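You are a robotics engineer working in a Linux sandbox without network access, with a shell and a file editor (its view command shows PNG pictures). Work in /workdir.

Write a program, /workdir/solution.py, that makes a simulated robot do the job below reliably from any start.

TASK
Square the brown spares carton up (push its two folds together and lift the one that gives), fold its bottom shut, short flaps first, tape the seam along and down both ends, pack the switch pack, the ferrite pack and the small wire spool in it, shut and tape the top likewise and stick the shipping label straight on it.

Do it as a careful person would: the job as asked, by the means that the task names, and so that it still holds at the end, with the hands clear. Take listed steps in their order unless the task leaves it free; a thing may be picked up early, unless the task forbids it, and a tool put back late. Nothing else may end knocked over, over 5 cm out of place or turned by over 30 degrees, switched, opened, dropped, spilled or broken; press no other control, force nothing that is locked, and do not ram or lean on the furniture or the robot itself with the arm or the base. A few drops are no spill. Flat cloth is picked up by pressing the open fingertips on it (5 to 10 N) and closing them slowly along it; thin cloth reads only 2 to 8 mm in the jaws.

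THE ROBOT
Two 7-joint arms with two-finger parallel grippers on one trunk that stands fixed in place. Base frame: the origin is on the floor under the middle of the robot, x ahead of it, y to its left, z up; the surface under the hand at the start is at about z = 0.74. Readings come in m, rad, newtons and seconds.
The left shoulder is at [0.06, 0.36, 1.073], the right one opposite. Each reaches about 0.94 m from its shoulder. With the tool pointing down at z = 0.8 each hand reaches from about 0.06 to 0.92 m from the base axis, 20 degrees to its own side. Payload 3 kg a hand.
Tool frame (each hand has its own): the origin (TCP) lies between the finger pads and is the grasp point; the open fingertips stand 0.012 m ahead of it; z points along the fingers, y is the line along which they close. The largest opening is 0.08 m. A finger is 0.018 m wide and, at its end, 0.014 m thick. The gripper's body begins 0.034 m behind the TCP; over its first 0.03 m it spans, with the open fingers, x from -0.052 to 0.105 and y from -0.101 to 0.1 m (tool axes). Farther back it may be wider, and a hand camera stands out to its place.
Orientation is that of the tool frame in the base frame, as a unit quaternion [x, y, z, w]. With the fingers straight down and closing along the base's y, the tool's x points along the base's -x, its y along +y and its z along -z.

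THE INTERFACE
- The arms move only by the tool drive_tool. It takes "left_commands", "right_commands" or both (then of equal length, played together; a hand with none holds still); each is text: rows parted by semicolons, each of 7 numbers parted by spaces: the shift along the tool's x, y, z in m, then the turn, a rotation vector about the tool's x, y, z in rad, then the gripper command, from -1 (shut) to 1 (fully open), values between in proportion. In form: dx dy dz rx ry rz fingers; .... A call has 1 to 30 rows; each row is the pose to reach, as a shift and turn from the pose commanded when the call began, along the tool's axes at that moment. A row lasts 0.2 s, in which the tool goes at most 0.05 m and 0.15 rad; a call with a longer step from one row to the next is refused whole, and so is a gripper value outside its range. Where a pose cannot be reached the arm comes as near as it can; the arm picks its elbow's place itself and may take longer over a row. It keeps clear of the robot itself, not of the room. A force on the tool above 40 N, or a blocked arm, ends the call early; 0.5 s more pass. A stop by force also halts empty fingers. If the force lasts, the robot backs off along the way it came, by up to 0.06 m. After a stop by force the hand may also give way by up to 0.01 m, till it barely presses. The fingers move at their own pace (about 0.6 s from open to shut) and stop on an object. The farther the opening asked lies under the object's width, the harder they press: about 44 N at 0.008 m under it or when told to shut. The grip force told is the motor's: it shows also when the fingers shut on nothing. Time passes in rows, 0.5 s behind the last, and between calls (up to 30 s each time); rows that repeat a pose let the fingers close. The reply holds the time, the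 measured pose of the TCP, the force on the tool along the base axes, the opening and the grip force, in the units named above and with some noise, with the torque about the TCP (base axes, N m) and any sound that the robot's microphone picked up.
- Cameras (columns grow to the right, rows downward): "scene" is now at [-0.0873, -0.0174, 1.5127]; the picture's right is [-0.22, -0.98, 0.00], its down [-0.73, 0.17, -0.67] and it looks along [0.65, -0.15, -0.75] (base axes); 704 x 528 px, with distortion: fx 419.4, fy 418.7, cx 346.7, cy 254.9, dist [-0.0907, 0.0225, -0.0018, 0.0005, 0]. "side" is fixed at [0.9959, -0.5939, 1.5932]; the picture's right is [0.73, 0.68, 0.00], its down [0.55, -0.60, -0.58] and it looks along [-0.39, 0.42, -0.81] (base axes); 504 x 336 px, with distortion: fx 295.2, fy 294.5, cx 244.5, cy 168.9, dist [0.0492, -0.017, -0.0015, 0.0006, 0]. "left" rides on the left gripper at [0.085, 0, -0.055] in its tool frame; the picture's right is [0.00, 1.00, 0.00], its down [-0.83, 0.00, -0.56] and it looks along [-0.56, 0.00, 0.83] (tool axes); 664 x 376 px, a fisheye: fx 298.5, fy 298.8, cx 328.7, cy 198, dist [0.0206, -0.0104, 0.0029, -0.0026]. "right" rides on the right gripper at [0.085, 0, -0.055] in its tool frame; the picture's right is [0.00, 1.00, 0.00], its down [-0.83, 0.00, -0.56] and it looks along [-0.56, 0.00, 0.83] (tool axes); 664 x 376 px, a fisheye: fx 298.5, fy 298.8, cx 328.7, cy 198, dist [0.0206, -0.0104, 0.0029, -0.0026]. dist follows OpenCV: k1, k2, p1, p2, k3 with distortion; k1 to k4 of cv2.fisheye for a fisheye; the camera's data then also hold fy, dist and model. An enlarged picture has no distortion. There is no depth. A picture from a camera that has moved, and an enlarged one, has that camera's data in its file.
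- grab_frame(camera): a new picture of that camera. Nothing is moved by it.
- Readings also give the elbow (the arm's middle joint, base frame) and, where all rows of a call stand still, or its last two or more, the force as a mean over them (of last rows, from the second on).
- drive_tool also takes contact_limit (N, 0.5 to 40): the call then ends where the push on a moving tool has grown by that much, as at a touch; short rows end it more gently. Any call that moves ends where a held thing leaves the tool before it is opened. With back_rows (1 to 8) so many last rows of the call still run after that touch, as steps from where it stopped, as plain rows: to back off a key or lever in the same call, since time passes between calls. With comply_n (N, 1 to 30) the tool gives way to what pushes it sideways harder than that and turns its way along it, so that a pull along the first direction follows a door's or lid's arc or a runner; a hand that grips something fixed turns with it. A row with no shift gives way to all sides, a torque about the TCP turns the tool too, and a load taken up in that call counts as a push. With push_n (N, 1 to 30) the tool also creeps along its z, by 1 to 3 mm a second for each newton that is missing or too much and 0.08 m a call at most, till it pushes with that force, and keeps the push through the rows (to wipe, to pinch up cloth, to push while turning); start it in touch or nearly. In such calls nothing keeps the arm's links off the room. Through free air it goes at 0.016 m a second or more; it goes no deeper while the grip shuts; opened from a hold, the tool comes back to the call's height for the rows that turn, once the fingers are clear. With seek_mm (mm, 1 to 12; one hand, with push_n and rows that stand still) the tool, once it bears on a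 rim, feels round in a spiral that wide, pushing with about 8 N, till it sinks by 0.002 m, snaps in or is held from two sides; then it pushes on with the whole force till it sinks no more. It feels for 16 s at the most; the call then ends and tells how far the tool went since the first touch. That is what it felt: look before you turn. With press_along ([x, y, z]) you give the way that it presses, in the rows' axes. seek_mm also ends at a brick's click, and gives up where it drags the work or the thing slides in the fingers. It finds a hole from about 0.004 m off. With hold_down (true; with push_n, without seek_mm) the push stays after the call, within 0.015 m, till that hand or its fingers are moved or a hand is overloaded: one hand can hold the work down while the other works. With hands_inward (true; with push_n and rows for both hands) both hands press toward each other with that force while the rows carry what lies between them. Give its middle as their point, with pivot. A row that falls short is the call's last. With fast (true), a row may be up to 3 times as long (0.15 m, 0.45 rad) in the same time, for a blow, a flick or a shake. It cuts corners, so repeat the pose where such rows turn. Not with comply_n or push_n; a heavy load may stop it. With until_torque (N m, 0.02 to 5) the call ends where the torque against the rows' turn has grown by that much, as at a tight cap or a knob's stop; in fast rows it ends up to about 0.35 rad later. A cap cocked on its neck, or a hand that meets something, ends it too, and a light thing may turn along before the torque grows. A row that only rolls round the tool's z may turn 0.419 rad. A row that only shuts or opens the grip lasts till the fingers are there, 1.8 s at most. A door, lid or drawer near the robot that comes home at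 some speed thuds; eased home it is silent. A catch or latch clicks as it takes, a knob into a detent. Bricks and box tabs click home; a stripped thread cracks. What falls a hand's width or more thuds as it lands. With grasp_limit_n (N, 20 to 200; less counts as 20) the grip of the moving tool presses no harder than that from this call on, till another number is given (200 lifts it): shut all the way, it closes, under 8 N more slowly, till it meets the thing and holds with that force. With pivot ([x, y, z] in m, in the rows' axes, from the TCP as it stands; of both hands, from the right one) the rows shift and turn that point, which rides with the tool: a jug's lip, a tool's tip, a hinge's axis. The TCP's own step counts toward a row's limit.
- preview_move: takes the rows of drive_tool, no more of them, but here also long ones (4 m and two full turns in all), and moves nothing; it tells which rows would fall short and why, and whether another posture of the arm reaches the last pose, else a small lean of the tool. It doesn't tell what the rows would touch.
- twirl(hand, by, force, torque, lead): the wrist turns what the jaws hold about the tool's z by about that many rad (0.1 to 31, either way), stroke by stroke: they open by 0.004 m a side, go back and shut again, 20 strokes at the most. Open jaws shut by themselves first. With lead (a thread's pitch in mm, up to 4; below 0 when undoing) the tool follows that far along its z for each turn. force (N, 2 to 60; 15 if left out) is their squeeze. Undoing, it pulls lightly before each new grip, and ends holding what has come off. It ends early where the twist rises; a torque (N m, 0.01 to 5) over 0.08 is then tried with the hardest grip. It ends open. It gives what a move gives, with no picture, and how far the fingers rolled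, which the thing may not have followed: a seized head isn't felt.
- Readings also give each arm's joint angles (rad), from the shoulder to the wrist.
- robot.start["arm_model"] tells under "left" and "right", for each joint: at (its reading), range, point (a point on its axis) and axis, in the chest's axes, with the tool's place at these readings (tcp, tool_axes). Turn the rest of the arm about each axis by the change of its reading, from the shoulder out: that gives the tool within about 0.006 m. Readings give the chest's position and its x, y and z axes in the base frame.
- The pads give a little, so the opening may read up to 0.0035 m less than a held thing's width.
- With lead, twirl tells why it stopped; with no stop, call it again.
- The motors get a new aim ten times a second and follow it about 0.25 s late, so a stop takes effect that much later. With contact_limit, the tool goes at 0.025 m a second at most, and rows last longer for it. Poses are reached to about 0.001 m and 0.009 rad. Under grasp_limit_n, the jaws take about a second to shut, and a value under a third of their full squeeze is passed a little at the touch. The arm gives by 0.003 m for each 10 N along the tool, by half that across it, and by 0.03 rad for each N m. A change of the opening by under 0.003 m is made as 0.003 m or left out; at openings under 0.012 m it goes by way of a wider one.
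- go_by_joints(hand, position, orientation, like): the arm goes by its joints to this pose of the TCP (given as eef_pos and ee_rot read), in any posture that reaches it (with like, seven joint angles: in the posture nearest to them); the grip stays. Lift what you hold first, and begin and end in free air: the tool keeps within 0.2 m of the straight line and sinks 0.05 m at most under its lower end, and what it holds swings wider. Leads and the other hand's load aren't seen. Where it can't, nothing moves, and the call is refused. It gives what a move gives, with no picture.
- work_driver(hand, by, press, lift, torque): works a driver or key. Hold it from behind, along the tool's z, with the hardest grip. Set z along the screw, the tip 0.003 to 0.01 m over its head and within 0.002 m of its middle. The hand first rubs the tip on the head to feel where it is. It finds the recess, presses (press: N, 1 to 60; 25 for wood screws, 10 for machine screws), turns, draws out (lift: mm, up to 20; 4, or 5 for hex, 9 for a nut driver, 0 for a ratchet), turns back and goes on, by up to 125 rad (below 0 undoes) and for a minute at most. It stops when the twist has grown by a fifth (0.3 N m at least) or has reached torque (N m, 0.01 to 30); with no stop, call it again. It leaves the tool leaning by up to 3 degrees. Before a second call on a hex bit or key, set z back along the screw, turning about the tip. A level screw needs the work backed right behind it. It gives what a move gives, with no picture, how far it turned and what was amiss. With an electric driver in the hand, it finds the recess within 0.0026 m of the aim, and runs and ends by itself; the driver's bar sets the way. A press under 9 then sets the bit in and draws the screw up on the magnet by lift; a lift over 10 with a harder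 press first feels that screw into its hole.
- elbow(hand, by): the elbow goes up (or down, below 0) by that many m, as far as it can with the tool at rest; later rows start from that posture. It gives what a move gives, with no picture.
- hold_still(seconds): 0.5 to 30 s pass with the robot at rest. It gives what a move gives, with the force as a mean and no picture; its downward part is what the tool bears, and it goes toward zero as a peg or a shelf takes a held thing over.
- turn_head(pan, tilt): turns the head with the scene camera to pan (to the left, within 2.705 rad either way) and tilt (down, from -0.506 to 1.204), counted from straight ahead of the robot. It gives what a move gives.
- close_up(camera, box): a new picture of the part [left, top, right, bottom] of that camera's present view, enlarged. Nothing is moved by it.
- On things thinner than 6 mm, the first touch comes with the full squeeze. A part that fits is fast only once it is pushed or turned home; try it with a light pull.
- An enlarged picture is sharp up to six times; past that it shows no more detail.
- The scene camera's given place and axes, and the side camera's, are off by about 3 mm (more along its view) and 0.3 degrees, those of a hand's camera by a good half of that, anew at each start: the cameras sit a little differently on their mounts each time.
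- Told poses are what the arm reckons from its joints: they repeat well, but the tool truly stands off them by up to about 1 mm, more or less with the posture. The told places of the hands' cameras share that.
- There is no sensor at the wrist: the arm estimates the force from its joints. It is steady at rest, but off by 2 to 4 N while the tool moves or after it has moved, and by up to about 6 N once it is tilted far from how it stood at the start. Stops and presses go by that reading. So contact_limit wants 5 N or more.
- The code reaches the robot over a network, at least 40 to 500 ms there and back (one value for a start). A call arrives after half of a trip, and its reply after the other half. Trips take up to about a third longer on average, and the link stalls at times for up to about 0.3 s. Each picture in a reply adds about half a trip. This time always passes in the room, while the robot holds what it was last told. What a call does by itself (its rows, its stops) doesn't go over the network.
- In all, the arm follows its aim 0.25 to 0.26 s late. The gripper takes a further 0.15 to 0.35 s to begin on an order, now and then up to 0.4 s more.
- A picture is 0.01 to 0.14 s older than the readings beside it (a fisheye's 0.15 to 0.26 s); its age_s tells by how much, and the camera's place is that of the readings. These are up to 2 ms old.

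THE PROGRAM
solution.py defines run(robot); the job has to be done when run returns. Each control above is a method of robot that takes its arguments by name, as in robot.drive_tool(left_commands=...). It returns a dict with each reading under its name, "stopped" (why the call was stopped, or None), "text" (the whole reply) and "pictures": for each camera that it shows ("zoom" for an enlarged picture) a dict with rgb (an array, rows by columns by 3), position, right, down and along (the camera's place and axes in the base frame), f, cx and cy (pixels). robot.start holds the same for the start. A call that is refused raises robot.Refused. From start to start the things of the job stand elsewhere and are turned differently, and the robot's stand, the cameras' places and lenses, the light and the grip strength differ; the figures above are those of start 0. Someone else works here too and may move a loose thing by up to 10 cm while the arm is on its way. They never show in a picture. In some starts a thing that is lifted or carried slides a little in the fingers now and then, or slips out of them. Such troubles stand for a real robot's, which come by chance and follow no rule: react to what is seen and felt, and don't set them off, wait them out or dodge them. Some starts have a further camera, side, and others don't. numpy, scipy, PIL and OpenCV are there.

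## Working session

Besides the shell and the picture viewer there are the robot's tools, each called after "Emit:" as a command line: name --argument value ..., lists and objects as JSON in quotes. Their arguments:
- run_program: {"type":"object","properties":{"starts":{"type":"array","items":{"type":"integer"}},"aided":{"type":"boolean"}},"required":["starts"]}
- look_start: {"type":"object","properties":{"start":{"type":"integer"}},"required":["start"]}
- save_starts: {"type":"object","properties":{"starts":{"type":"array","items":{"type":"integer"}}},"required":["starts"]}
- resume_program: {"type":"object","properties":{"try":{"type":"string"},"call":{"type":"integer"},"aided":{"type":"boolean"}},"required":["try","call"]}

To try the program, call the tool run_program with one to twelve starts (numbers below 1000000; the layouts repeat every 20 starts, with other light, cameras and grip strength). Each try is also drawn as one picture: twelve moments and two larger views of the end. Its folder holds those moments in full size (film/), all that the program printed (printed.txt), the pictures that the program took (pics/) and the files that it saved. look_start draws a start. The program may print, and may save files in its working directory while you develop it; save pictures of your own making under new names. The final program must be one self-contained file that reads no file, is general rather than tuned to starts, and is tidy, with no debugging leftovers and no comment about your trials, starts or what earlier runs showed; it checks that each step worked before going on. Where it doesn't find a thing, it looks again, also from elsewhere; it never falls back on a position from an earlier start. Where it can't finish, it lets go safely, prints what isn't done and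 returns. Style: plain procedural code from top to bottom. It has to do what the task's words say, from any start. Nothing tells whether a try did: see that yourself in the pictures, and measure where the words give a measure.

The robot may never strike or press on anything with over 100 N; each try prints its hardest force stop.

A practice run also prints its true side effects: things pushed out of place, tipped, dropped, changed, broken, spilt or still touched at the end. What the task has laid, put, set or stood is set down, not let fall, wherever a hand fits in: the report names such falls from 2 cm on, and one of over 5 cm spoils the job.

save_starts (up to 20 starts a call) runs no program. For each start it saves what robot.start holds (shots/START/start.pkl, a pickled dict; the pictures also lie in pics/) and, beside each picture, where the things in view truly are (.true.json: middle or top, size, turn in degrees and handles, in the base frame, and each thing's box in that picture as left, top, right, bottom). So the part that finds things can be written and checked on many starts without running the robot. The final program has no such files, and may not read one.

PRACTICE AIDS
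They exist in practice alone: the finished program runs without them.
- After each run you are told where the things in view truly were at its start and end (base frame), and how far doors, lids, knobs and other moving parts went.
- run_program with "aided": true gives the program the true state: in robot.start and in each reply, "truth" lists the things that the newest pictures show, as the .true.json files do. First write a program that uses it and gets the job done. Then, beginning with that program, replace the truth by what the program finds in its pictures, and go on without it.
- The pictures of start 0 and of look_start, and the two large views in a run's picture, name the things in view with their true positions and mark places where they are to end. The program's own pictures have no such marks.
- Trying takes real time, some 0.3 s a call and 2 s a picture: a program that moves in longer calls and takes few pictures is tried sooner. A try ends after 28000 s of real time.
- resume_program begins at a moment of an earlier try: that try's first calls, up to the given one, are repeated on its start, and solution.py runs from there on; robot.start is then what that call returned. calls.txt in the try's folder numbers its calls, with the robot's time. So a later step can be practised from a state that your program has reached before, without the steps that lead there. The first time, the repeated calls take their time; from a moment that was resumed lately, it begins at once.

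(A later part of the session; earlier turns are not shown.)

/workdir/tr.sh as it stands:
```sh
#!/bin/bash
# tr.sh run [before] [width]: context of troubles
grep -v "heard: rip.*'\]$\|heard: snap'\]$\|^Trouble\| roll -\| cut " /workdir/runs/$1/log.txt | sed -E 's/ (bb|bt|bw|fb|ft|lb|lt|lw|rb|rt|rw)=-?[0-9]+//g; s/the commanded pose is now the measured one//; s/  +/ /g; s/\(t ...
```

Emit:
run_program --starts '[122,125,129,131,132,134,136,137,123,126,128,139]' --aided true

```text
start 122: the program ran to its end; ended at 777 s after 415 calls; force stops 0; side effects: none; picture: runs/088_start122/film.png
truly, at the start (base frame, m): brown spares carton middle [0.657, -0.102, 0.742], turned -90.0 degrees; switch pack middle [0.578, 0.098, 0.757], turned -85.0 degrees; brown spares carton inside top [0.618, -0.102, 0.818], turned -90.0 degrees; ferrite pack middle [0.686, 0.108, 0.756], turned 153.0 degrees; small wire spool middle [0.577, 0.198, 0.756], turned 100.0 degrees; shipping label middle [0.791, 0.18, 0.815], turned -90.0 degrees; brown spares carton back bottom flap middle [0.573, -0.251, 0.751], turned to 0.0 degrees (shut 90.0, open 0.0); brown spares carton front bottom flap middle [0.573, -0.102, 0.742], turned to 0.0 degrees (shut 90.0, open 0.0); brown spares carton back wall middle [0.657, -0.252, 0.751], turned to 178.0 degrees (shut 90.0, open 0.0); brown spares carton left bottom flap middle [0.577, -0.066, 0.748], turned to 0.0 degrees (shut 90.0, open 0.0); brown spares carton left wall middle [0.657, -0.067, 0.748], turned to 2.0 degrees (shut 90.0, open 0.0); brown spares carton right bottom flap middle [0.577, -0.287, 0.744], turned to -0.0 degrees (shut 90.0, open 0.0); brown spares carton right wall middle [0.657, -0.287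, 0.744], turned to 2.0 degrees (shut 90.0, open 0.0); brown spares carton back top flap middle [0.741, -0.252, 0.751], turned to 0.0 degrees (shut 90.0, open 0.0); brown spares carton front top flap middle [0.741, -0.102, 0.742], turned to 0.0 degrees (shut 90.0, open 0.0); brown spares carton left top flap middle [0.737, -0.067, 0.748], turned to 0.0 degrees (shut 90.0, open 0.0)
truly, at the end (base frame, m): brown spares carton middle [0.632, -0.235, 0.787], turned -170.0 degrees; shipping label middle [0.61, -0.122, 0.835], turned -79.0 degrees
truly, parts that move: brown spares carton back bottom flap turns from 90 (shut) to 0 (open) degrees: 0 at the start, -103.3 to 90.3 on the way, 90 at the end; brown spares carton front bottom flap turns from 90 (shut) to 0 (open) degrees: 0 at the start, -103.4 to 90.3 on the way, 90 at the end; brown spares carton back wall turns from 90 (shut) to 0 (open) degrees: 178 at the start, 45 to 178 on the way, 90.9 at the end; brown spares carton left bottom flap turns from 90 (shut) to 0 (open) degrees: 0 at the start, 0 to 90 on the way, 89.7 at the end; brown spares carton left wall turns from 90 (shut) to 0 (open) degrees: 2 at the start, 2 to 135 on the way, 89.1 at the end; brown spares carton right bottom flap turns from 90 (shut) to 0 (open) degrees: -0 at the start, -0 to 90 on the way, 89.7 at the end; brown spares carton right wall turns from 90 (shut) to 0 (open) degrees: 2 at the start, 2 to 135 on the way, 89.1 at the end; brown spares carton back top flap turns from 90 (shut) to 0 (open) degrees: 0 at the start, -103.9 to 90.3 on the way, 90.2 at the end

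start 125: the program ran to its end; ended at 781 s after 431 calls; force stops 0; side effects: none; picture: runs/088_start125/film.png
truly, at the start (base frame, m): brown spares carton middle [0.666, -0.215, 0.742], turned -94.0 degrees; switch pack middle [0.565, -0.005, 0.757], turned 84.0 degrees; brown spares carton inside top [0.627, -0.213, 0.818], turned -94.0 degrees; ferrite pack middle [0.702, 0.052, 0.756], turned 38.0 degrees; small wire spool middle [0.622, 0.174, 0.756], turned 89.0 degrees; shipping label middle [0.745, 0.19, 0.815], turned -91.0 degrees; brown spares carton front bottom flap middle [0.582, -0.21, 0.742], turned to 0.0 degrees (shut 90.0, open 0.0); brown spares carton left bottom flap middle [0.589, -0.175, 0.748], turned to 0.0 degrees (shut 90.0, open 0.0); brown spares carton back bottom flap middle [0.573, -0.36, 0.751], turned to 0.0 degrees (shut 90.0, open 0.0); brown spares carton left wall middle [0.668, -0.18, 0.748], turned to 2.0 degrees (shut 90.0, open 0.0); brown spares carton right bottom flap middle [0.575, -0.395, 0.744], turned to -0.0 degrees (shut 90.0, open 0.0); brown spares carton back wall middle [0.657, -0.365, 0.751], turned to 178.0 degrees (shut 90.0, open 0.0); brown spares carton left top flap middle [0.748, -0.185, 0.748], turned to 0.0 degrees (shut 90.0, open 0.0); brown spares carton front top flap middle [0.75, -0.221, 0.742], turned to 0.0 degrees (shut 90.0, open 0.0); brown spares carton back top flap middle [0.74, -0.37, 0.751], turned to 0.0 degrees (shut 90.0, open 0.0); label feeder middle [0.778, 0.19, 0.777], turned -91.0 degrees
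truly, at the end (base frame, m): brown spares carton middle [0.638, -0.339, 0.787], turned -170.0 degrees; shipping label middle [0.61, -0.226, 0.835], turned -80.0 degrees
truly, parts that move: brown spares carton front bottom flap turns from 90 (shut) to 0 (open) degrees: 0 at the start, -103.7 to 90.3 on the way, 90 at the end; brown spares carton left bottom flap turns from 90 (shut) to 0 (open) degrees: 0 at the start, 0 to 90.1 on the way, 89.7 at the end; brown spares carton back bottom flap turns from 90 (shut) to 0 (open) degrees: 0 at the start, -101.6 to 90.3 on the way, 90 at the end; brown spares carton left wall turns from 90 (shut) to 0 (open) degrees: 2 at the start, 2 to 135 on the way, 88.1 at the end; brown spares carton right bottom flap turns from 90 (shut) to 0 (open) degrees: -0 at the start, -0 to 90.1 on the way, 89.7 at the end; brown spares carton back wall turns from 90 (shut) to 0 (open) degrees: 178 at the start, 45 to 178 on the way, 91.9 at the end; brown spares carton left top flap turns from 90 (shut) to 0 (open) degrees: 0 at the start, -2 to 95 on the way, 89.9 at the end; brown spares carton front top flap turns from 90 (shut) to 0 (open) degrees: 0 at the start, -105 to 90.3 on the way, 90.2 at the end

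start 129: the program ran to its end; ended at 887 s after 457 calls; force stops 0; side effects: none; picture: runs/088_start129/film.png
truly, at the start (base frame, m): brown spares carton middle [0.581, -0.181, 0.742], turned -95.0 degrees; switch pack middle [0.463, 0.105, 0.757], turned -64.0 degrees; brown spares carton inside top [0.542, -0.177, 0.818], turned -95.0 degrees; ferrite pack middle [0.576, 0.118, 0.756], turned -87.0 degrees; small wire spool middle [0.498, 0.235, 0.756], turned 98.0 degrees; shipping label middle [0.664, 0.177, 0.815], turned -84.0 degrees; brown spares carton back wall middle [0.567, -0.33, 0.751], turned to 178.0 degrees (shut 90.0, open 0.0); brown spares carton back bottom flap middle [0.484, -0.322, 0.751], turned to 0.0 degrees (shut 90.0, open 0.0); brown spares carton left wall middle [0.584, -0.146, 0.748], turned to 2.0 degrees (shut 90.0, open 0.0); brown spares carton front bottom flap middle [0.497, -0.173, 0.742], turned to 0.0 degrees (shut 90.0, open 0.0); brown spares carton left bottom flap middle [0.505, -0.139, 0.748], turned to 0.0 degrees (shut 90.0, open 0.0); brown spares carton back top flap middle [0.65, -0.338, 0.751], turned to 0.0 degrees (shut 90.0, open 0.0); brown spares carton front top flap middle [0.664, -0.189, 0.742], turned to 0.0 degrees (shut 90.0, open 0.0); brown spares carton left top flap middle [0.664, -0.154, 0.748], turned to 0.0 degrees (shut 90.0, open 0.0); label feeder middle [0.697, 0.181, 0.777], turned -84.0 degrees; red tape gun middle [0.594, -0.511, 0.769], turned -2.0 degrees
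truly, at the end (base frame, m): brown spares carton middle [0.569, -0.326, 0.787], turned -159.0 degrees; shipping label middle [0.526, -0.222, 0.835], turned -69.0 degrees
truly, parts that move: brown spares carton back wall turns from 90 (shut) to 0 (open) degrees: 178 at the start, 45 to 178 on the way, 92.5 at the end; brown spares carton back bottom flap turns from 90 (shut) to 0 (open) degrees: 0 at the start, -101.9 to 90.3 on the way, 90 at the end; brown spares carton left wall turns from 90 (shut) to 0 (open) degrees: 2 at the start, 2 to 135 on the way, 87.5 at the end; brown spares carton front bottom flap turns from 90 (shut) to 0 (open) degrees: 0 at the start, -104 to 90.3 on the way, 90 at the end; brown spares carton left bottom flap turns from 90 (shut) to 0 (open) degrees: 0 at the start, 0 to 90.6 on the way, 89.7 at the end; brown spares carton back top flap turns from 90 (shut) to 0 (open) degrees: 0 at the start, -104.1 to 90.3 on the way, 90.2 at the end; brown spares carton front top flap turns from 90 (shut) to 0 (open) degrees: 0 at the start, -106.2 to 90.3 on the way, 90.2 at the end; brown spares carton left top flap turns from 90 (shut) to 0 (open) degrees: 0 at the start, -1.6 to 90.6 on the way, 89.9 at the end

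start 131: the program ran to its end; ended at 974 s after 476 calls; force stops 0; side effects: none; picture: runs/088_start131/film.png
truly, at the start (base frame, m): brown spares carton middle [0.528, -0.166, 0.742], turned -94.0 degrees; switch pack middle [0.397, 0.037, 0.757], turned 50.0 degrees; brown spares carton inside top [0.489, -0.164, 0.818], turned -94.0 degrees; ferrite pack middle [0.52, 0.053, 0.756], turned 156.0 degrees; small wire spool middle [0.491, 0.179, 0.756], turned 55.0 degrees; shipping label middle [0.639, 0.168, 0.815], turned -82.0 degrees; carton leaflet middle [0.855, -0.23, 0.873], turned -90.0 degrees; brown spares carton front top flap middle [0.612, -0.173, 0.742], turned to 0.0 degrees (shut 90.0, open 0.0); brown spares carton back top flap middle [0.601, -0.322, 0.751], turned to 0.0 degrees (shut 90.0, open 0.0); brown spares carton left top flap middle [0.611, -0.137, 0.748], turned to 0.0 degrees (shut 90.0, open 0.0); label feeder middle [0.671, 0.173, 0.777], turned -82.0 degrees; brown spares carton right top flap middle [0.594, -0.357, 0.744], turned to -0.0 degrees (shut 90.0, open 0.0); brown spares carton back wall middle [0.517, -0.316, 0.751], turned to 178.0 degrees (shut 90.0, open 0.0); brown spares carton left wall middle [0.531, -0.131, 0.748], turned to 2.0 degrees (shut 90.0, open 0.0); brown spares carton right wall middle [0.515, -0.351, 0.744], turned to 2.0 degrees (shut 90.0, open 0.0); brown spares carton left bottom flap middle [0.451, -0.126, 0.748], turned to 0.0 degrees (shut 90.0, open 0.0)
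truly, at the end (base frame, m): brown spares carton middle [0.571, -0.302, 0.787], turned -157.0 degrees; shipping label middle [0.523, -0.199, 0.835], turned -67.0 degrees; red tape gun middle [0.555, -0.626, 0.769], turned -3.0 degrees
truly, parts that move: brown spares carton front top flap turns from 90 (shut) to 0 (open) degrees: 0 at the start, -106.1 to 90.3 on the way, 90.2 at the end; brown spares carton back top flap turns from 90 (shut) to 0 (open) degrees: 0 at the start, -103.5 to 90.3 on the way, 90.2 at the end; brown spares carton left top flap turns from 90 (shut) to 0 (open) degrees: 0 at the start, -2 to 91.7 on the way, 89.9 at the end; brown spares carton right top flap turns from 90 (shut) to 0 (open) degrees: -0 at the start, -0 to 90.3 on the way, 89.9 at the end; brown spares carton back wall turns from 90 (shut) to 0 (open) degrees: 178 at the start, 45 to 178 on the way, 91.7 at the end; brown spares carton left wall turns from 90 (shut) to 0 (open) degrees: 2 at the start, 2 to 135 on the way, 88.3 at the end; brown spares carton right wall turns from 90 (shut) to 0 (open) degrees: 2 at the start, 2 to 135 on the way, 88.3 at the end; brown spares carton left bottom flap turns from 90 (shut) to 0 (open) degrees: 0 at the start, 0 to 90 on the way, 89.7 at the end
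TROUBLE a move ended early (stopped in row 5 (right hand): the held thing left the tool; the commanded pose is #306

start 132: the program ran to its end; ended at 873 s after 428 calls; force stops 0; side effects: none; picture: runs/088_start132/film.png
truly, at the start (base frame, m): brown spares carton middle [0.669, -0.155, 0.742], turned -84.0 degrees; switch pack middle [0.562, 0.087, 0.757], turned 10.0 degrees; brown spares carton inside top [0.629, -0.159, 0.818], turned -84.0 degrees; ferrite pack middle [0.691, 0.113, 0.756], turned 161.0 degrees; small wire spool middle [0.618, 0.224, 0.756], turned 91.0 degrees; shipping label middle [0.771, 0.24, 0.815], turned -97.0 degrees; brown spares carton back wall middle [0.684, -0.304, 0.751], turned to 178.0 degrees (shut 90.0, open 0.0); brown spares carton back bottom flap middle [0.6, -0.312, 0.751], turned to 0.0 degrees (shut 90.0, open 0.0); brown spares carton left wall middle [0.665, -0.12, 0.748], turned to 2.0 degrees (shut 90.0, open 0.0); brown spares carton front bottom flap middle [0.585, -0.163, 0.742], turned to 0.0 degrees (shut 90.0, open 0.0); brown spares carton left bottom flap middle [0.586, -0.128, 0.748], turned to 0.0 degrees (shut 90.0, open 0.0); brown spares carton back top flap middle [0.767, -0.296, 0.751], turned to 0.0 degrees (shut 90.0, open 0.0); brown spares carton front top flap middle [0.752, -0.147, 0.742], turned to 0.0 degrees (shut 90.0, open 0.0); brown spares carton left top flap middle [0.745, -0.112, 0.748], turned to 0.0 degrees (shut 90.0, open 0.0); label feeder middle [0.804, 0.236, 0.777], turned -97.0 degrees; red tape gun middle [0.693, -0.533, 0.769], turned 16.0 degrees
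truly, at the end (base frame, m): brown spares carton middle [0.645, -0.305, 0.787], turned -173.0 degrees; shipping label middle [0.627, -0.196, 0.835], turned -83.0 degrees
truly, parts that move: brown spares carton back wall turns from 90 (shut) to 0 (open) degrees: 178 at the start, 45 to 178 on the way, 91.4 at the end; brown spares carton back bottom flap turns from 90 (shut) to 0 (open) degrees: 0 at the start, -102.4 to 90.3 on the way, 90 at the end; brown spares carton left wall turns from 90 (shut) to 0 (open) degrees: 2 at the start, 2 to 135 on the way, 88.6 at the end; brown spares carton front bottom flap turns from 90 (shut) to 0 (open) degrees: 0 at the start, -103.3 to 90.3 on the way, 90 at the end; brown spares carton left bottom flap turns from 90 (shut) to 0 (open) degrees: 0 at the start, 0 to 90 on the way, 89.7 at the end; brown spares carton back top flap turns from 90 (shut) to 0 (open) degrees: 0 at the start, -103.5 to 90.3 on the way, 90.2 at the end; brown spares carton front top flap turns from 90 (shut) to 0 (open) degrees: 0 at the start, -105.1 to 90.3 on the way, 90.2 at the end; brown spares carton left top flap turns from 90 (shut) to 0 (open) degrees: 0 at the start, -1.5 to 91.9 on the way, 89.9 at the end

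start 134: the program ran to its end; ended at 841 s after 431 calls; force stops 0; side effects: none; picture: runs/088_start134/film.png
truly, at the start (base frame, m): brown spares carton middle [0.608, -0.108, 0.742], turned -80.0 degrees; switch pack middle [0.513, 0.158, 0.757], turned 26.0 degrees; brown spares carton inside top [0.569, -0.115, 0.818], turned -80.0 degrees; ferrite pack middle [0.629, 0.109, 0.756], turned -87.0 degrees; small wire spool middle [0.542, 0.276, 0.756], turned 94.0 degrees; shipping label middle [0.734, 0.257, 0.815], turned -89.0 degrees; brown spares carton back bottom flap middle [0.552, -0.27, 0.751], turned to 0.0 degrees (shut 90.0, open 0.0); brown spares carton back wall middle [0.634, -0.256, 0.751], turned to 178.0 degrees (shut 90.0, open 0.0); brown spares carton front bottom flap middle [0.526, -0.123, 0.742], turned to 0.0 degrees (shut 90.0, open 0.0); brown spares carton left bottom flap middle [0.523, -0.087, 0.748], turned to 0.0 degrees (shut 90.0, open 0.0); brown spares carton left wall middle [0.602, -0.074, 0.748], turned to 2.0 degrees (shut 90.0, open 0.0); brown spares carton back top flap middle [0.717, -0.241, 0.751], turned to 0.0 degrees (shut 90.0, open 0.0); brown spares carton front top flap middle [0.691, -0.094, 0.742], turned to 0.0 degrees (shut 90.0, open 0.0); brown spares carton left top flap middle [0.681, -0.06, 0.748], turned to 0.0 degrees (shut 90.0, open 0.0); label feeder middle [0.767, 0.257, 0.777], turned -89.0 degrees; red tape gun middle [0.679, -0.489, 0.769], turned 12.0 degrees
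truly, at the end (base frame, m): brown spares carton middle [0.612, -0.247, 0.787], turned -163.0 degrees; shipping label middle [0.575, -0.137, 0.835], turned -73.0 degrees
truly, parts that move: brown spares carton back bottom flap turns from 90 (shut) to 0 (open) degrees: 0 at the start, -103.3 to 90.3 on the way, 90 at the end; brown spares carton back wall turns from 90 (shut) to 0 (open) degrees: 178 at the start, 45 to 178 on the way, 92.5 at the end; brown spares carton front bottom flap turns from 90 (shut) to 0 (open) degrees: 0 at the start, -102.3 to 90.3 on the way, 90 at the end; brown spares carton left bottom flap turns from 90 (shut) to 0 (open) degrees: 0 at the start, 0 to 90 on the way, 89.7 at the end; brown spares carton left wall turns from 90 (shut) to 0 (open) degrees: 2 at the start, 2 to 135 on the way, 87.5 at the end; brown spares carton back top flap turns from 90 (shut) to 0 (open) degrees: 0 at the start, -104.3 to 90.3 on the way, 90.2 at the end; brown spares carton front top flap turns from 90 (shut) to 0 (open) degrees: 0 at the start, -105.3 to 90.3 on the way, 90.2 at the end; brown spares carton left top flap turns from 90 (shut) to 0 (open) degrees: 0 at the start, -2 to 91.1 on the way, 89.9 at the end

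start 136: the program ran to its end; ended at 926 s after 442 calls; force stops 0; side effects: none; picture: runs/088_start136/film.png
truly, at the start (base frame, m): brown spares carton middle [0.479, -0.062, 0.742], turned -93.0 degrees; switch pack middle [0.417, 0.214, 0.757], turned -89.0 degrees; brown spares carton inside top [0.44, -0.059, 0.818], turned -93.0 degrees; ferrite pack middle [0.513, 0.177, 0.756], turned -108.0 degrees; small wire spool middle [0.454, 0.323, 0.756], turned 88.0 degrees; shipping label middle [0.605, 0.289, 0.815], turned -95.0 degrees; label feeder middle [0.638, 0.286, 0.777], turned -95.0 degrees; brown spares carton left wall middle [0.481, -0.026, 0.748], turned to 2.0 degrees (shut 90.0, open 0.0); brown spares carton left top flap middle [0.561, -0.031, 0.748], turned to 0.0 degrees (shut 90.0, open 0.0); brown spares carton left bottom flap middle [0.401, -0.022, 0.748], turned to 0.0 degrees (shut 90.0, open 0.0); brown spares carton front top flap middle [0.563, -0.066, 0.742], turned to 0.0 degrees (shut 90.0, open 0.0); brown spares carton front bottom flap middle [0.396, -0.057, 0.742], turned to 0.0 degrees (shut 90.0, open 0.0); brown spares carton back wall middle [0.472, -0.211, 0.751], turned to 178.0 degrees (shut 90.0, open 0.0); brown spares carton back top flap middle [0.555, -0.216, 0.751], turned to 0.0 degrees (shut 90.0, open 0.0); brown spares carton back bottom flap middle [0.388, -0.207, 0.751], turned to 0.0 degrees (shut 90.0, open 0.0); brown spares carton right wall middle [0.47, -0.247, 0.744], turned to 2.0 degrees (shut 90.0, open 0.0)
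truly, at the end (base frame, m): brown spares carton middle [0.549, -0.191, 0.787], turned -153.0 degrees; shipping label middle [0.496, -0.092, 0.835], turned -62.0 degrees
truly, parts that move: brown spares carton left wall turns from 90 (shut) to 0 (open) degrees: 2 at the start, 2 to 135 on the way, 87.5 at the end; brown spares carton left top flap turns from 90 (shut) to 0 (open) degrees: 0 at the start, -1.4 to 93 on the way, 89.9 at the end; brown spares carton left bottom flap turns from 90 (shut) to 0 (open) degrees: 0 at the start, 0 to 90.7 on the way, 89.7 at the end; brown spares carton front top flap turns from 90 (shut) to 0 (open) degrees: 0 at the start, -106.4 to 90.3 on the way, 90.2 at the end; brown spares carton front bottom flap turns from 90 (shut) to 0 (open) degrees: 0 at the start, -103.3 to 90.3 on the way, 90 at the end; brown spares carton back wall turns from 90 (shut) to 0 (open) degrees: 178 at the start, 45 to 178 on the way, 92.5 at the end; brown spares carton back top flap turns from 90 (shut) to 0 (open) degrees: 0 at the start, -105 to 90.3 on the way, 90.2 at the end; brown spares carton back bottom flap turns from 90 (shut) to 0 (open) degrees: 0 at the start, -103 to 90.3 on the way, 90 at the end

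start 137: the program ran to its end; ended at 893 s after 442 calls; force stops 0; side effects: none; picture: runs/088_start137/film.png
truly, at the start (base frame, m): brown spares carton middle [0.622, -0.168, 0.742], turned -98.0 degrees; switch pack middle [0.516, 0.051, 0.757], turned 104.0 degrees; brown spares carton inside top [0.583, -0.163, 0.818], turned -98.0 degrees; ferrite pack middle [0.599, 0.102, 0.756], turned -95.0 degrees; small wire spool middle [0.539, 0.205, 0.756], turned 85.0 degrees; shipping label middle [0.72, 0.237, 0.815], turned -98.0 degrees; brown spares carton front bottom flap middle [0.539, -0.157, 0.742], turned to 0.0 degrees (shut 90.0, open 0.0); brown spares carton back bottom flap middle [0.519, -0.305, 0.751], turned to 0.0 degrees (shut 90.0, open 0.0); brown spares carton left bottom flap middle [0.548, -0.123, 0.748], turned to 0.0 degrees (shut 90.0, open 0.0); brown spares carton back wall middle [0.602, -0.317, 0.751], turned to 178.0 degrees (shut 90.0, open 0.0); brown spares carton left wall middle [0.627, -0.133, 0.748], turned to 2.0 degrees (shut 90.0, open 0.0); brown spares carton right bottom flap middle [0.518, -0.341, 0.744], turned to -0.0 degrees (shut 90.0, open 0.0); brown spares carton right wall middle [0.597, -0.352, 0.744], turned to 2.0 degrees (shut 90.0, open 0.0); label feeder middle [0.753, 0.232, 0.777], turned -98.0 degrees; brown spares carton front top flap middle [0.705, -0.18, 0.742], turned to 0.0 degrees (shut 90.0, open 0.0); brown spares carton left top flap middle [0.706, -0.144, 0.748], turned to 0.0 degrees (shut 90.0, open 0.0)
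truly, at the end (base frame, m): brown spares carton middle [0.588, -0.307, 0.787], turned -167.0 degrees; shipping label middle [0.559, -0.192, 0.835], turned -77.0 degrees
truly, parts that move: brown spares carton front bottom flap turns from 90 (shut) to 0 (open) degrees: 0 at the start, -103.2 to 90.3 on the way, 90 at the end; brown spares carton back bottom flap turns from 90 (shut) to 0 (open) degrees: 0 at the start, -103.2 to 90.3 on the way, 90 at the end; brown spares carton left bottom flap turns from 90 (shut) to 0 (open) degrees: 0 at the start, 0 to 90 on the way, 89.7 at the end; brown spares carton back wall turns from 90 (shut) to 0 (open) degrees: 178 at the start, 45 to 178 on the way, 92.5 at the end; brown spares carton left wall turns from 90 (shut) to 0 (open) degrees: 2 at the start, 2 to 135 on the way, 87.5 at the end; brown spares carton right bottom flap turns from 90 (shut) to 0 (open) degrees: -0 at the start, -0 to 90 on the way, 89.7 at the end; brown spares carton right wall turns from 90 (shut) to 0 (open) degrees: 2 at the start, 2 to 135 on the way, 87.5 at the end; brown spares carton front top flap turns from 90 (shut) to 0 (open) degrees: 0 at the start, -105.6 to 90.3 on the way, 90.2 at the end

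start 123: the program ran to its end; ended at 887 s after 453 calls; force stops 1, the hardest at 40 N; side effects: none; picture: runs/088_start123/film.png
truly, at the start (base frame, m): brown spares carton middle [0.474, -0.203, 0.742], turned -86.0 degrees; switch pack middle [0.352, -0.005, 0.757], turned -147.0 degrees; brown spares carton inside top [0.434, -0.206, 0.818], turned -86.0 degrees; ferrite pack middle [0.478, 0.002, 0.756], turned 39.0 degrees; small wire spool middle [0.45, 0.143, 0.756], turned 59.0 degrees; shipping label middle [0.589, 0.163, 0.815], turned -83.0 degrees; brown spares carton back top flap middle [0.569, -0.347, 0.751], turned to 0.0 degrees (shut 90.0, open 0.0); brown spares carton back wall middle [0.485, -0.353, 0.751], turned to 178.0 degrees (shut 90.0, open 0.0); label feeder middle [0.622, 0.166, 0.777], turned -83.0 degrees; brown spares carton back bottom flap middle [0.401, -0.359, 0.751], turned to 0.0 degrees (shut 90.0, open 0.0); brown spares carton front top flap middle [0.558, -0.197, 0.742], turned to 0.0 degrees (shut 90.0, open 0.0); red tape gun middle [0.484, -0.597, 0.769], turned -16.0 degrees; brown spares carton left top flap middle [0.551, -0.163, 0.748], turned to 0.0 degrees (shut 90.0, open 0.0); brown spares carton left wall middle [0.471, -0.168, 0.748], turned to 2.0 degrees (shut 90.0, open 0.0); brown spares carton front bottom flap middle [0.39, -0.21, 0.742], turned to 0.0 degrees (shut 90.0, open 0.0); brown spares carton left bottom flap middle [0.392, -0.174, 0.748], turned to 0.0 degrees (shut 90.0, open 0.0)
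truly, at the end (base frame, m): brown spares carton middle [0.548, -0.331, 0.787], turned -154.0 degrees; shipping label middle [0.495, -0.23, 0.835], turned -64.0 degrees; red tape gun middle [0.486, -0.597, 0.769], turned -14.0 degrees; brown spares carton right top flap middle [0.447, -0.295, 0.829], turned to 89.8 degrees (shut 90.0, open 0.0)
truly, parts that move: brown spares carton back top flap turns from 90 (shut) to 0 (open) degrees: 0 at the start, -103.9 to 90.3 on the way, 90.2 at the end; brown spares carton back wall turns from 90 (shut) to 0 (open) degrees: 178 at the start, 45 to 178 on the way, 91.3 at the end; brown spares carton back bottom flap turns from 90 (shut) to 0 (open) degrees: 0 at the start, -102.9 to 90.3 on the way, 90 at the end; brown spares carton front top flap turns from 90 (shut) to 0 (open) degrees: 0 at the start, -104.7 to 90.3 on the way, 90.1 at the end; brown spares carton left top flap turns from 90 (shut) to 0 (open) degrees: 0 at the start, -1.9 to 90.7 on the way, 89.8 at the end; brown spares carton left wall turns from 90 (shut) to 0 (open) degrees: 2 at the start, 2 to 135 on the way, 88.7 at the end; brown spares carton front bottom flap turns from 90 (shut) to 0 (open) degrees: 0 at the start, -104.5 to 90.3 on the way, 90 at the end; brown spares carton left bottom flap turns from 90 (shut) to 0 (open) degrees: 0 at the start, 0 to 90.3 on the way, 89.7 at the end
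TROUBLE a move ended early (stopped in row 17 (left hand): the force on the tool passed its limit at 40 N (the #28

start 126: the program ran to its end; ended at 794 s after 430 calls; force stops 0; side effects: none; picture: runs/088_start126/film.png
truly, at the start (base frame, m): brown spares carton middle [0.616, -0.208, 0.742], turned -78.0 degrees; switch pack middle [0.524, 0.015, 0.757], turned -35.0 degrees; brown spares carton inside top [0.578, -0.216, 0.818], turned -78.0 degrees; ferrite pack middle [0.645, 0.092, 0.756], turned 85.0 degrees; small wire spool middle [0.561, 0.18, 0.756], turned 86.0 degrees; shipping label middle [0.742, 0.15, 0.815], turned -90.0 degrees; label feeder middle [0.775, 0.15, 0.777], turned -90.0 degrees; brown spares carton back wall middle [0.647, -0.355, 0.751], turned to 178.0 degrees (shut 90.0, open 0.0); brown spares carton back bottom flap middle [0.565, -0.372, 0.751], turned to 0.0 degrees (shut 90.0, open 0.0); brown spares carton left wall middle [0.609, -0.174, 0.748], turned to 2.0 degrees (shut 90.0, open 0.0); brown spares carton front bottom flap middle [0.534, -0.225, 0.742], turned to 0.0 degrees (shut 90.0, open 0.0); brown spares carton left bottom flap middle [0.531, -0.19, 0.748], turned to 0.0 degrees (shut 90.0, open 0.0); brown spares carton back top flap middle [0.729, -0.338, 0.751], turned to 0.0 degrees (shut 90.0, open 0.0); brown spares carton front top flap middle [0.698, -0.191, 0.742], turned to 0.0 degrees (shut 90.0, open 0.0); brown spares carton left top flap middle [0.687, -0.158, 0.748], turned to 0.0 degrees (shut 90.0, open 0.0); carton leaflet middle [0.978, -0.204, 0.873], turned -88.0 degrees
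truly, at the end (base frame, m): brown spares carton middle [0.596, -0.35, 0.787], turned -169.0 degrees; shipping label middle [0.569, -0.239, 0.835], turned -79.0 degrees
truly, parts that move: brown spares carton back wall turns from 90 (shut) to 0 (open) degrees: 178 at the start, 45 to 178 on the way, 92.5 at the end; brown spares carton back bottom flap turns from 90 (shut) to 0 (open) degrees: 0 at the start, -102.5 to 90.3 on the way, 90 at the end; brown spares carton left wall turns from 90 (shut) to 0 (open) degrees: 2 at the start, 2 to 135 on the way, 87.5 at the end; brown spares carton front bottom flap turns from 90 (shut) to 0 (open) degrees: 0 at the start, -103.9 to 90.3 on the way, 90 at the end; brown spares carton left bottom flap turns from 90 (shut) to 0 (open) degrees: 0 at the start, 0 to 90 on the way, 89.7 at the end; brown spares carton back top flap turns from 90 (shut) to 0 (open) degrees: 0 at the start, -104.5 to 90.3 on the way, 90.2 at the end; brown spares carton front top flap turns from 90 (shut) to 0 (open) degrees: 0 at the start, -105.4 to 90.3 on the way, 90.2 at the end; brown spares carton left top flap turns from 90 (shut) to 0 (open) degrees: 0 at the start, -1.5 to 91.2 on the way, 89.9 at the end

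start 128: the program ran to its end; ended at 953 s after 463 calls; force stops 0; side effects: none; picture: runs/088_start128/film.png
truly, at the start (base frame, m): brown spares carton middle [0.452, -0.062, 0.742], turned -71.0 degrees; switch pack middle [0.337, 0.142, 0.757], turned -177.0 degrees; brown spares carton inside top [0.415, -0.075, 0.818], turned -71.0 degrees; ferrite pack middle [0.47, 0.241, 0.756], turned -9.0 degrees; small wire spool middle [0.416, 0.338, 0.756], turned 71.0 degrees; shipping label middle [0.593, 0.262, 0.815], turned -102.0 degrees; label feeder middle [0.625, 0.255, 0.777], turned -102.0 degrees; brown spares carton back top flap middle [0.58, -0.176, 0.751], turned to 0.0 degrees (shut 90.0, open 0.0); carton leaflet middle [0.838, -0.016, 0.873], turned -89.0 degrees; brown spares carton back wall middle [0.501, -0.204, 0.751], turned to 178.0 degrees (shut 90.0, open 0.0); brown spares carton right wall middle [0.513, -0.237, 0.744], turned to 2.0 degrees (shut 90.0, open 0.0); brown spares carton front top flap middle [0.531, -0.035, 0.742], turned to 0.0 degrees (shut 90.0, open 0.0); brown spares carton left top flap middle [0.516, -0.003, 0.748], turned to 0.0 degrees (shut 90.0, open 0.0); brown spares carton back bottom flap middle [0.422, -0.231, 0.751], turned to 0.0 degrees (shut 90.0, open 0.0); brown spares carton left wall middle [0.441, -0.029, 0.748], turned to 2.0 degrees (shut 90.0, open 0.0); brown spares carton right bottom flap middle [0.437, -0.263, 0.744], turned to -0.0 degrees (shut 90.0, open 0.0)
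truly, at the end (base frame, m): brown spares carton middle [0.531, -0.184, 0.787], turned -149.0 degrees; shipping label middle [0.475, -0.087, 0.835], turned -59.0 degrees; red tape gun middle [0.48, -0.424, 0.769], turned 18.0 degrees
truly, parts that move: brown spares carton back top flap turns from 90 (shut) to 0 (open) degrees: 0 at the start, -104.2 to 90.3 on the way, 90.2 at the end; brown spares carton back wall turns from 90 (shut) to 0 (open) degrees: 178 at the start, 45 to 178 on the way, 91.8 at the end; brown spares carton right wall turns from 90 (shut) to 0 (open) degrees: 2 at the start, 2 to 135 on the way, 88.2 at the end; brown spares carton front top flap turns from 90 (shut) to 0 (open) degrees: 0 at the start, -104.1 to 90.3 on the way, 90.2 at the end; brown spares carton left top flap turns from 90 (shut) to 0 (open) degrees: 0 at the start, -1.9 to 90.6 on the way, 89.9 at the end; brown spares carton back bottom flap turns from 90 (shut) to 0 (open) degrees: 0 at the start, -103.4 to 90.3 on the way, 90 at the end; brown spares carton left wall turns from 90 (shut) to 0 (open) degrees: 2 at the start, 2 to 135 on the way, 88.2 at the end; brown spares carton right bottom flap turns from 90 (shut) to 0 (open) degrees: -0 at the start, -0 to 90 on the way, 89.7 at the end

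start 139: the program ran to its end; ended at 905 s after 447 calls; force stops 0; side effects: none; picture: runs/088_start139/film.png
truly, at the start (base frame, m): brown spares carton middle [0.477, -0.218, 0.742], turned -94.0 degrees; switch pack middle [0.37, 0.073, 0.757], turned 57.0 degrees; brown spares carton inside top [0.437, -0.216, 0.818], turned -94.0 degrees; ferrite pack middle [0.481, 0.042, 0.756], turned -93.0 degrees; small wire spool middle [0.435, 0.227, 0.756], turned 84.0 degrees; shipping label middle [0.571, 0.181, 0.815], turned -84.0 degrees; label feeder middle [0.603, 0.184, 0.777], turned -84.0 degrees; brown spares carton left wall middle [0.479, -0.183, 0.748], turned to 2.0 degrees (shut 90.0, open 0.0); brown spares carton left top flap middle [0.559, -0.188, 0.748], turned to 0.0 degrees (shut 90.0, open 0.0); brown spares carton front top flap middle [0.56, -0.224, 0.742], turned to 0.0 degrees (shut 90.0, open 0.0); brown spares carton left bottom flap middle [0.399, -0.178, 0.748], turned to 0.0 degrees (shut 90.0, open 0.0); brown spares carton front bottom flap middle [0.393, -0.213, 0.742], turned to 0.0 degrees (shut 90.0, open 0.0); brown spares carton back wall middle [0.467, -0.368, 0.751], turned to 178.0 degrees (shut 90.0, open 0.0); brown spares carton back top flap middle [0.551, -0.373, 0.751], turned to 0.0 degrees (shut 90.0, open 0.0); brown spares carton back bottom flap middle [0.384, -0.363, 0.751], turned to 0.0 degrees (shut 90.0, open 0.0); brown spares carton right wall middle [0.465, -0.403, 0.744], turned to 2.0 degrees (shut 90.0, open 0.0)
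truly, at the end (base frame, m): brown spares carton middle [0.547, -0.334, 0.787], turned -156.0 degrees; shipping label middle [0.501, -0.234, 0.835], turned -66.0 degrees; red tape gun middle [0.504, -0.563, 0.769], turned -3.0 degrees; brown spares carton right top flap middle [0.445, -0.294, 0.829], turned to 89.9 degrees (shut 90.0, open 0.0)
truly, parts that move: brown spares carton left wall turns from 90 (shut) to 0 (open) degrees: 2 at the start, 2 to 135 on the way, 87.6 at the end; brown spares carton left top flap turns from 90 (shut) to 0 (open) degrees: 0 at the start, -2 to 93.4 on the way, 89.9 at the end; brown spares carton front top flap turns from 90 (shut) to 0 (open) degrees: 0 at the start, -106.4 to 90.3 on the way, 90.2 at the end; brown spares carton left bottom flap turns from 90 (shut) to 0 (open) degrees: 0 at the start, 0 to 90.4 on the way, 89.7 at the end; brown spares carton front bottom flap turns from 90 (shut) to 0 (open) degrees: 0 at the start, -104.1 to 90.3 on the way, 90 at the end; brown spares carton back wall turns from 90 (shut) to 0 (open) degrees: 178 at the start, 45 to 178 on the way, 92.4 at the end; brown spares carton back top flap turns from 90 (shut) to 0 (open) degrees: 0 at the start, -103.2 to 90.3 on the way, 90.2 at the end; brown spares carton back bottom flap turns from 90 (shut) to 0 (open) degrees: 0 at the start, -101.6 to 90.3 on the way, 90 at the end
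```

```bash
cd /workdir; ./tr.sh 088_start123 5 220; ./tr.sh 088_start131 3 200; for r in runs/088_*; do echo "$(basename $r) $(grep -h ' tape [0-9n]' $r/log.txt | sed -E 's/ +#[0-9]+ tape//' | awk '{m=99; for(i=1;i<=NF;i++){if($i!="/" && i!=14 && i!=29 && $i!="nan" && $i+0<m) m=$i+0}; printf "min%d ", m}') $(grep -h -E ' roll -0.0(10|26)' $r/log.txt | awk '{if($5+0>m)m=$5+0} END{print "maxF",m}') snaps $(grep -c 'cut.*snap' $r/log.txt)"; done
```

```text
 see#19 lying/0 lrs q0.89 (0.508 -0.199) 5 2 ERR 0.1 -0.3 -0.5 0.5 [l0:0.33]
== push_folds #19 t=30
 see#23 lying/0 lrs q0.98 (0.508 -0.199) 5 2 ERR 0.5 0.0 -0.4 0.1 
 >>#28 ['stopped in row 17 (left hand): the force on the tool passed its limit at 40 N ; ']
 push_folds:890 < set_up:983
#29 TROUBLE  (stopped in row 17 (left hand): the force on the tool passed its limit at 40 N ; ) t=55 L [ 0.5003 -0.0769 0.7549] [0. 4.1 1.9] w0.0084 R [ 0.5254 -0.3864 0.894 ] [ 0.7 -4. -1. ] w0.0000 ([0.509, -0.21, 0.74
 see#301 tape gun/0 r q0.88 (0.615 -0.605) -11 0 ERR 0.5 0.7 0.5 0.0 [t1:0.44 t2:0.08]
 >>#306 ['stopped in row 5 (right hand): the held thing left the tool; ']
 lay_tape:1292 < shut:1335
#307 TROUBLE  (stopped in row 5 (right hand): the held thing left the tool; ) t=628 L [ 0.5003 -0.2532 0.8496] [-0.9 -0.4 9.1] w0.0799 R [ 0.5412 -0.6169 0.9032] [-1.2 0.5 0.7] w0.0000 ([0.576, -0.304
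088_start122 min13 min12  maxF 7.5 snaps 2
088_start123 min12 min13  maxF 6.5 snaps 2
088_start125 min13 min8  maxF 7.2 snaps 2
088_start126 min18 min15  maxF 7.5 snaps 2
088_start128 min12 min15  maxF 5.6 snaps 2
088_start129 min15 min13  maxF 5.7 snaps 2
088_start131 min12 min9  maxF 7.1 snaps 2
088_start132 min11 min8  maxF 5.4 snaps 2
088_start134 min11 min11  maxF 9.8 snaps 2
088_start136 min10 min11  maxF 5.3 snaps 2
088_start137 min14 min7  maxF 5.6 snaps 2
088_start139 min12 min12  maxF 6.7 snaps 2
```

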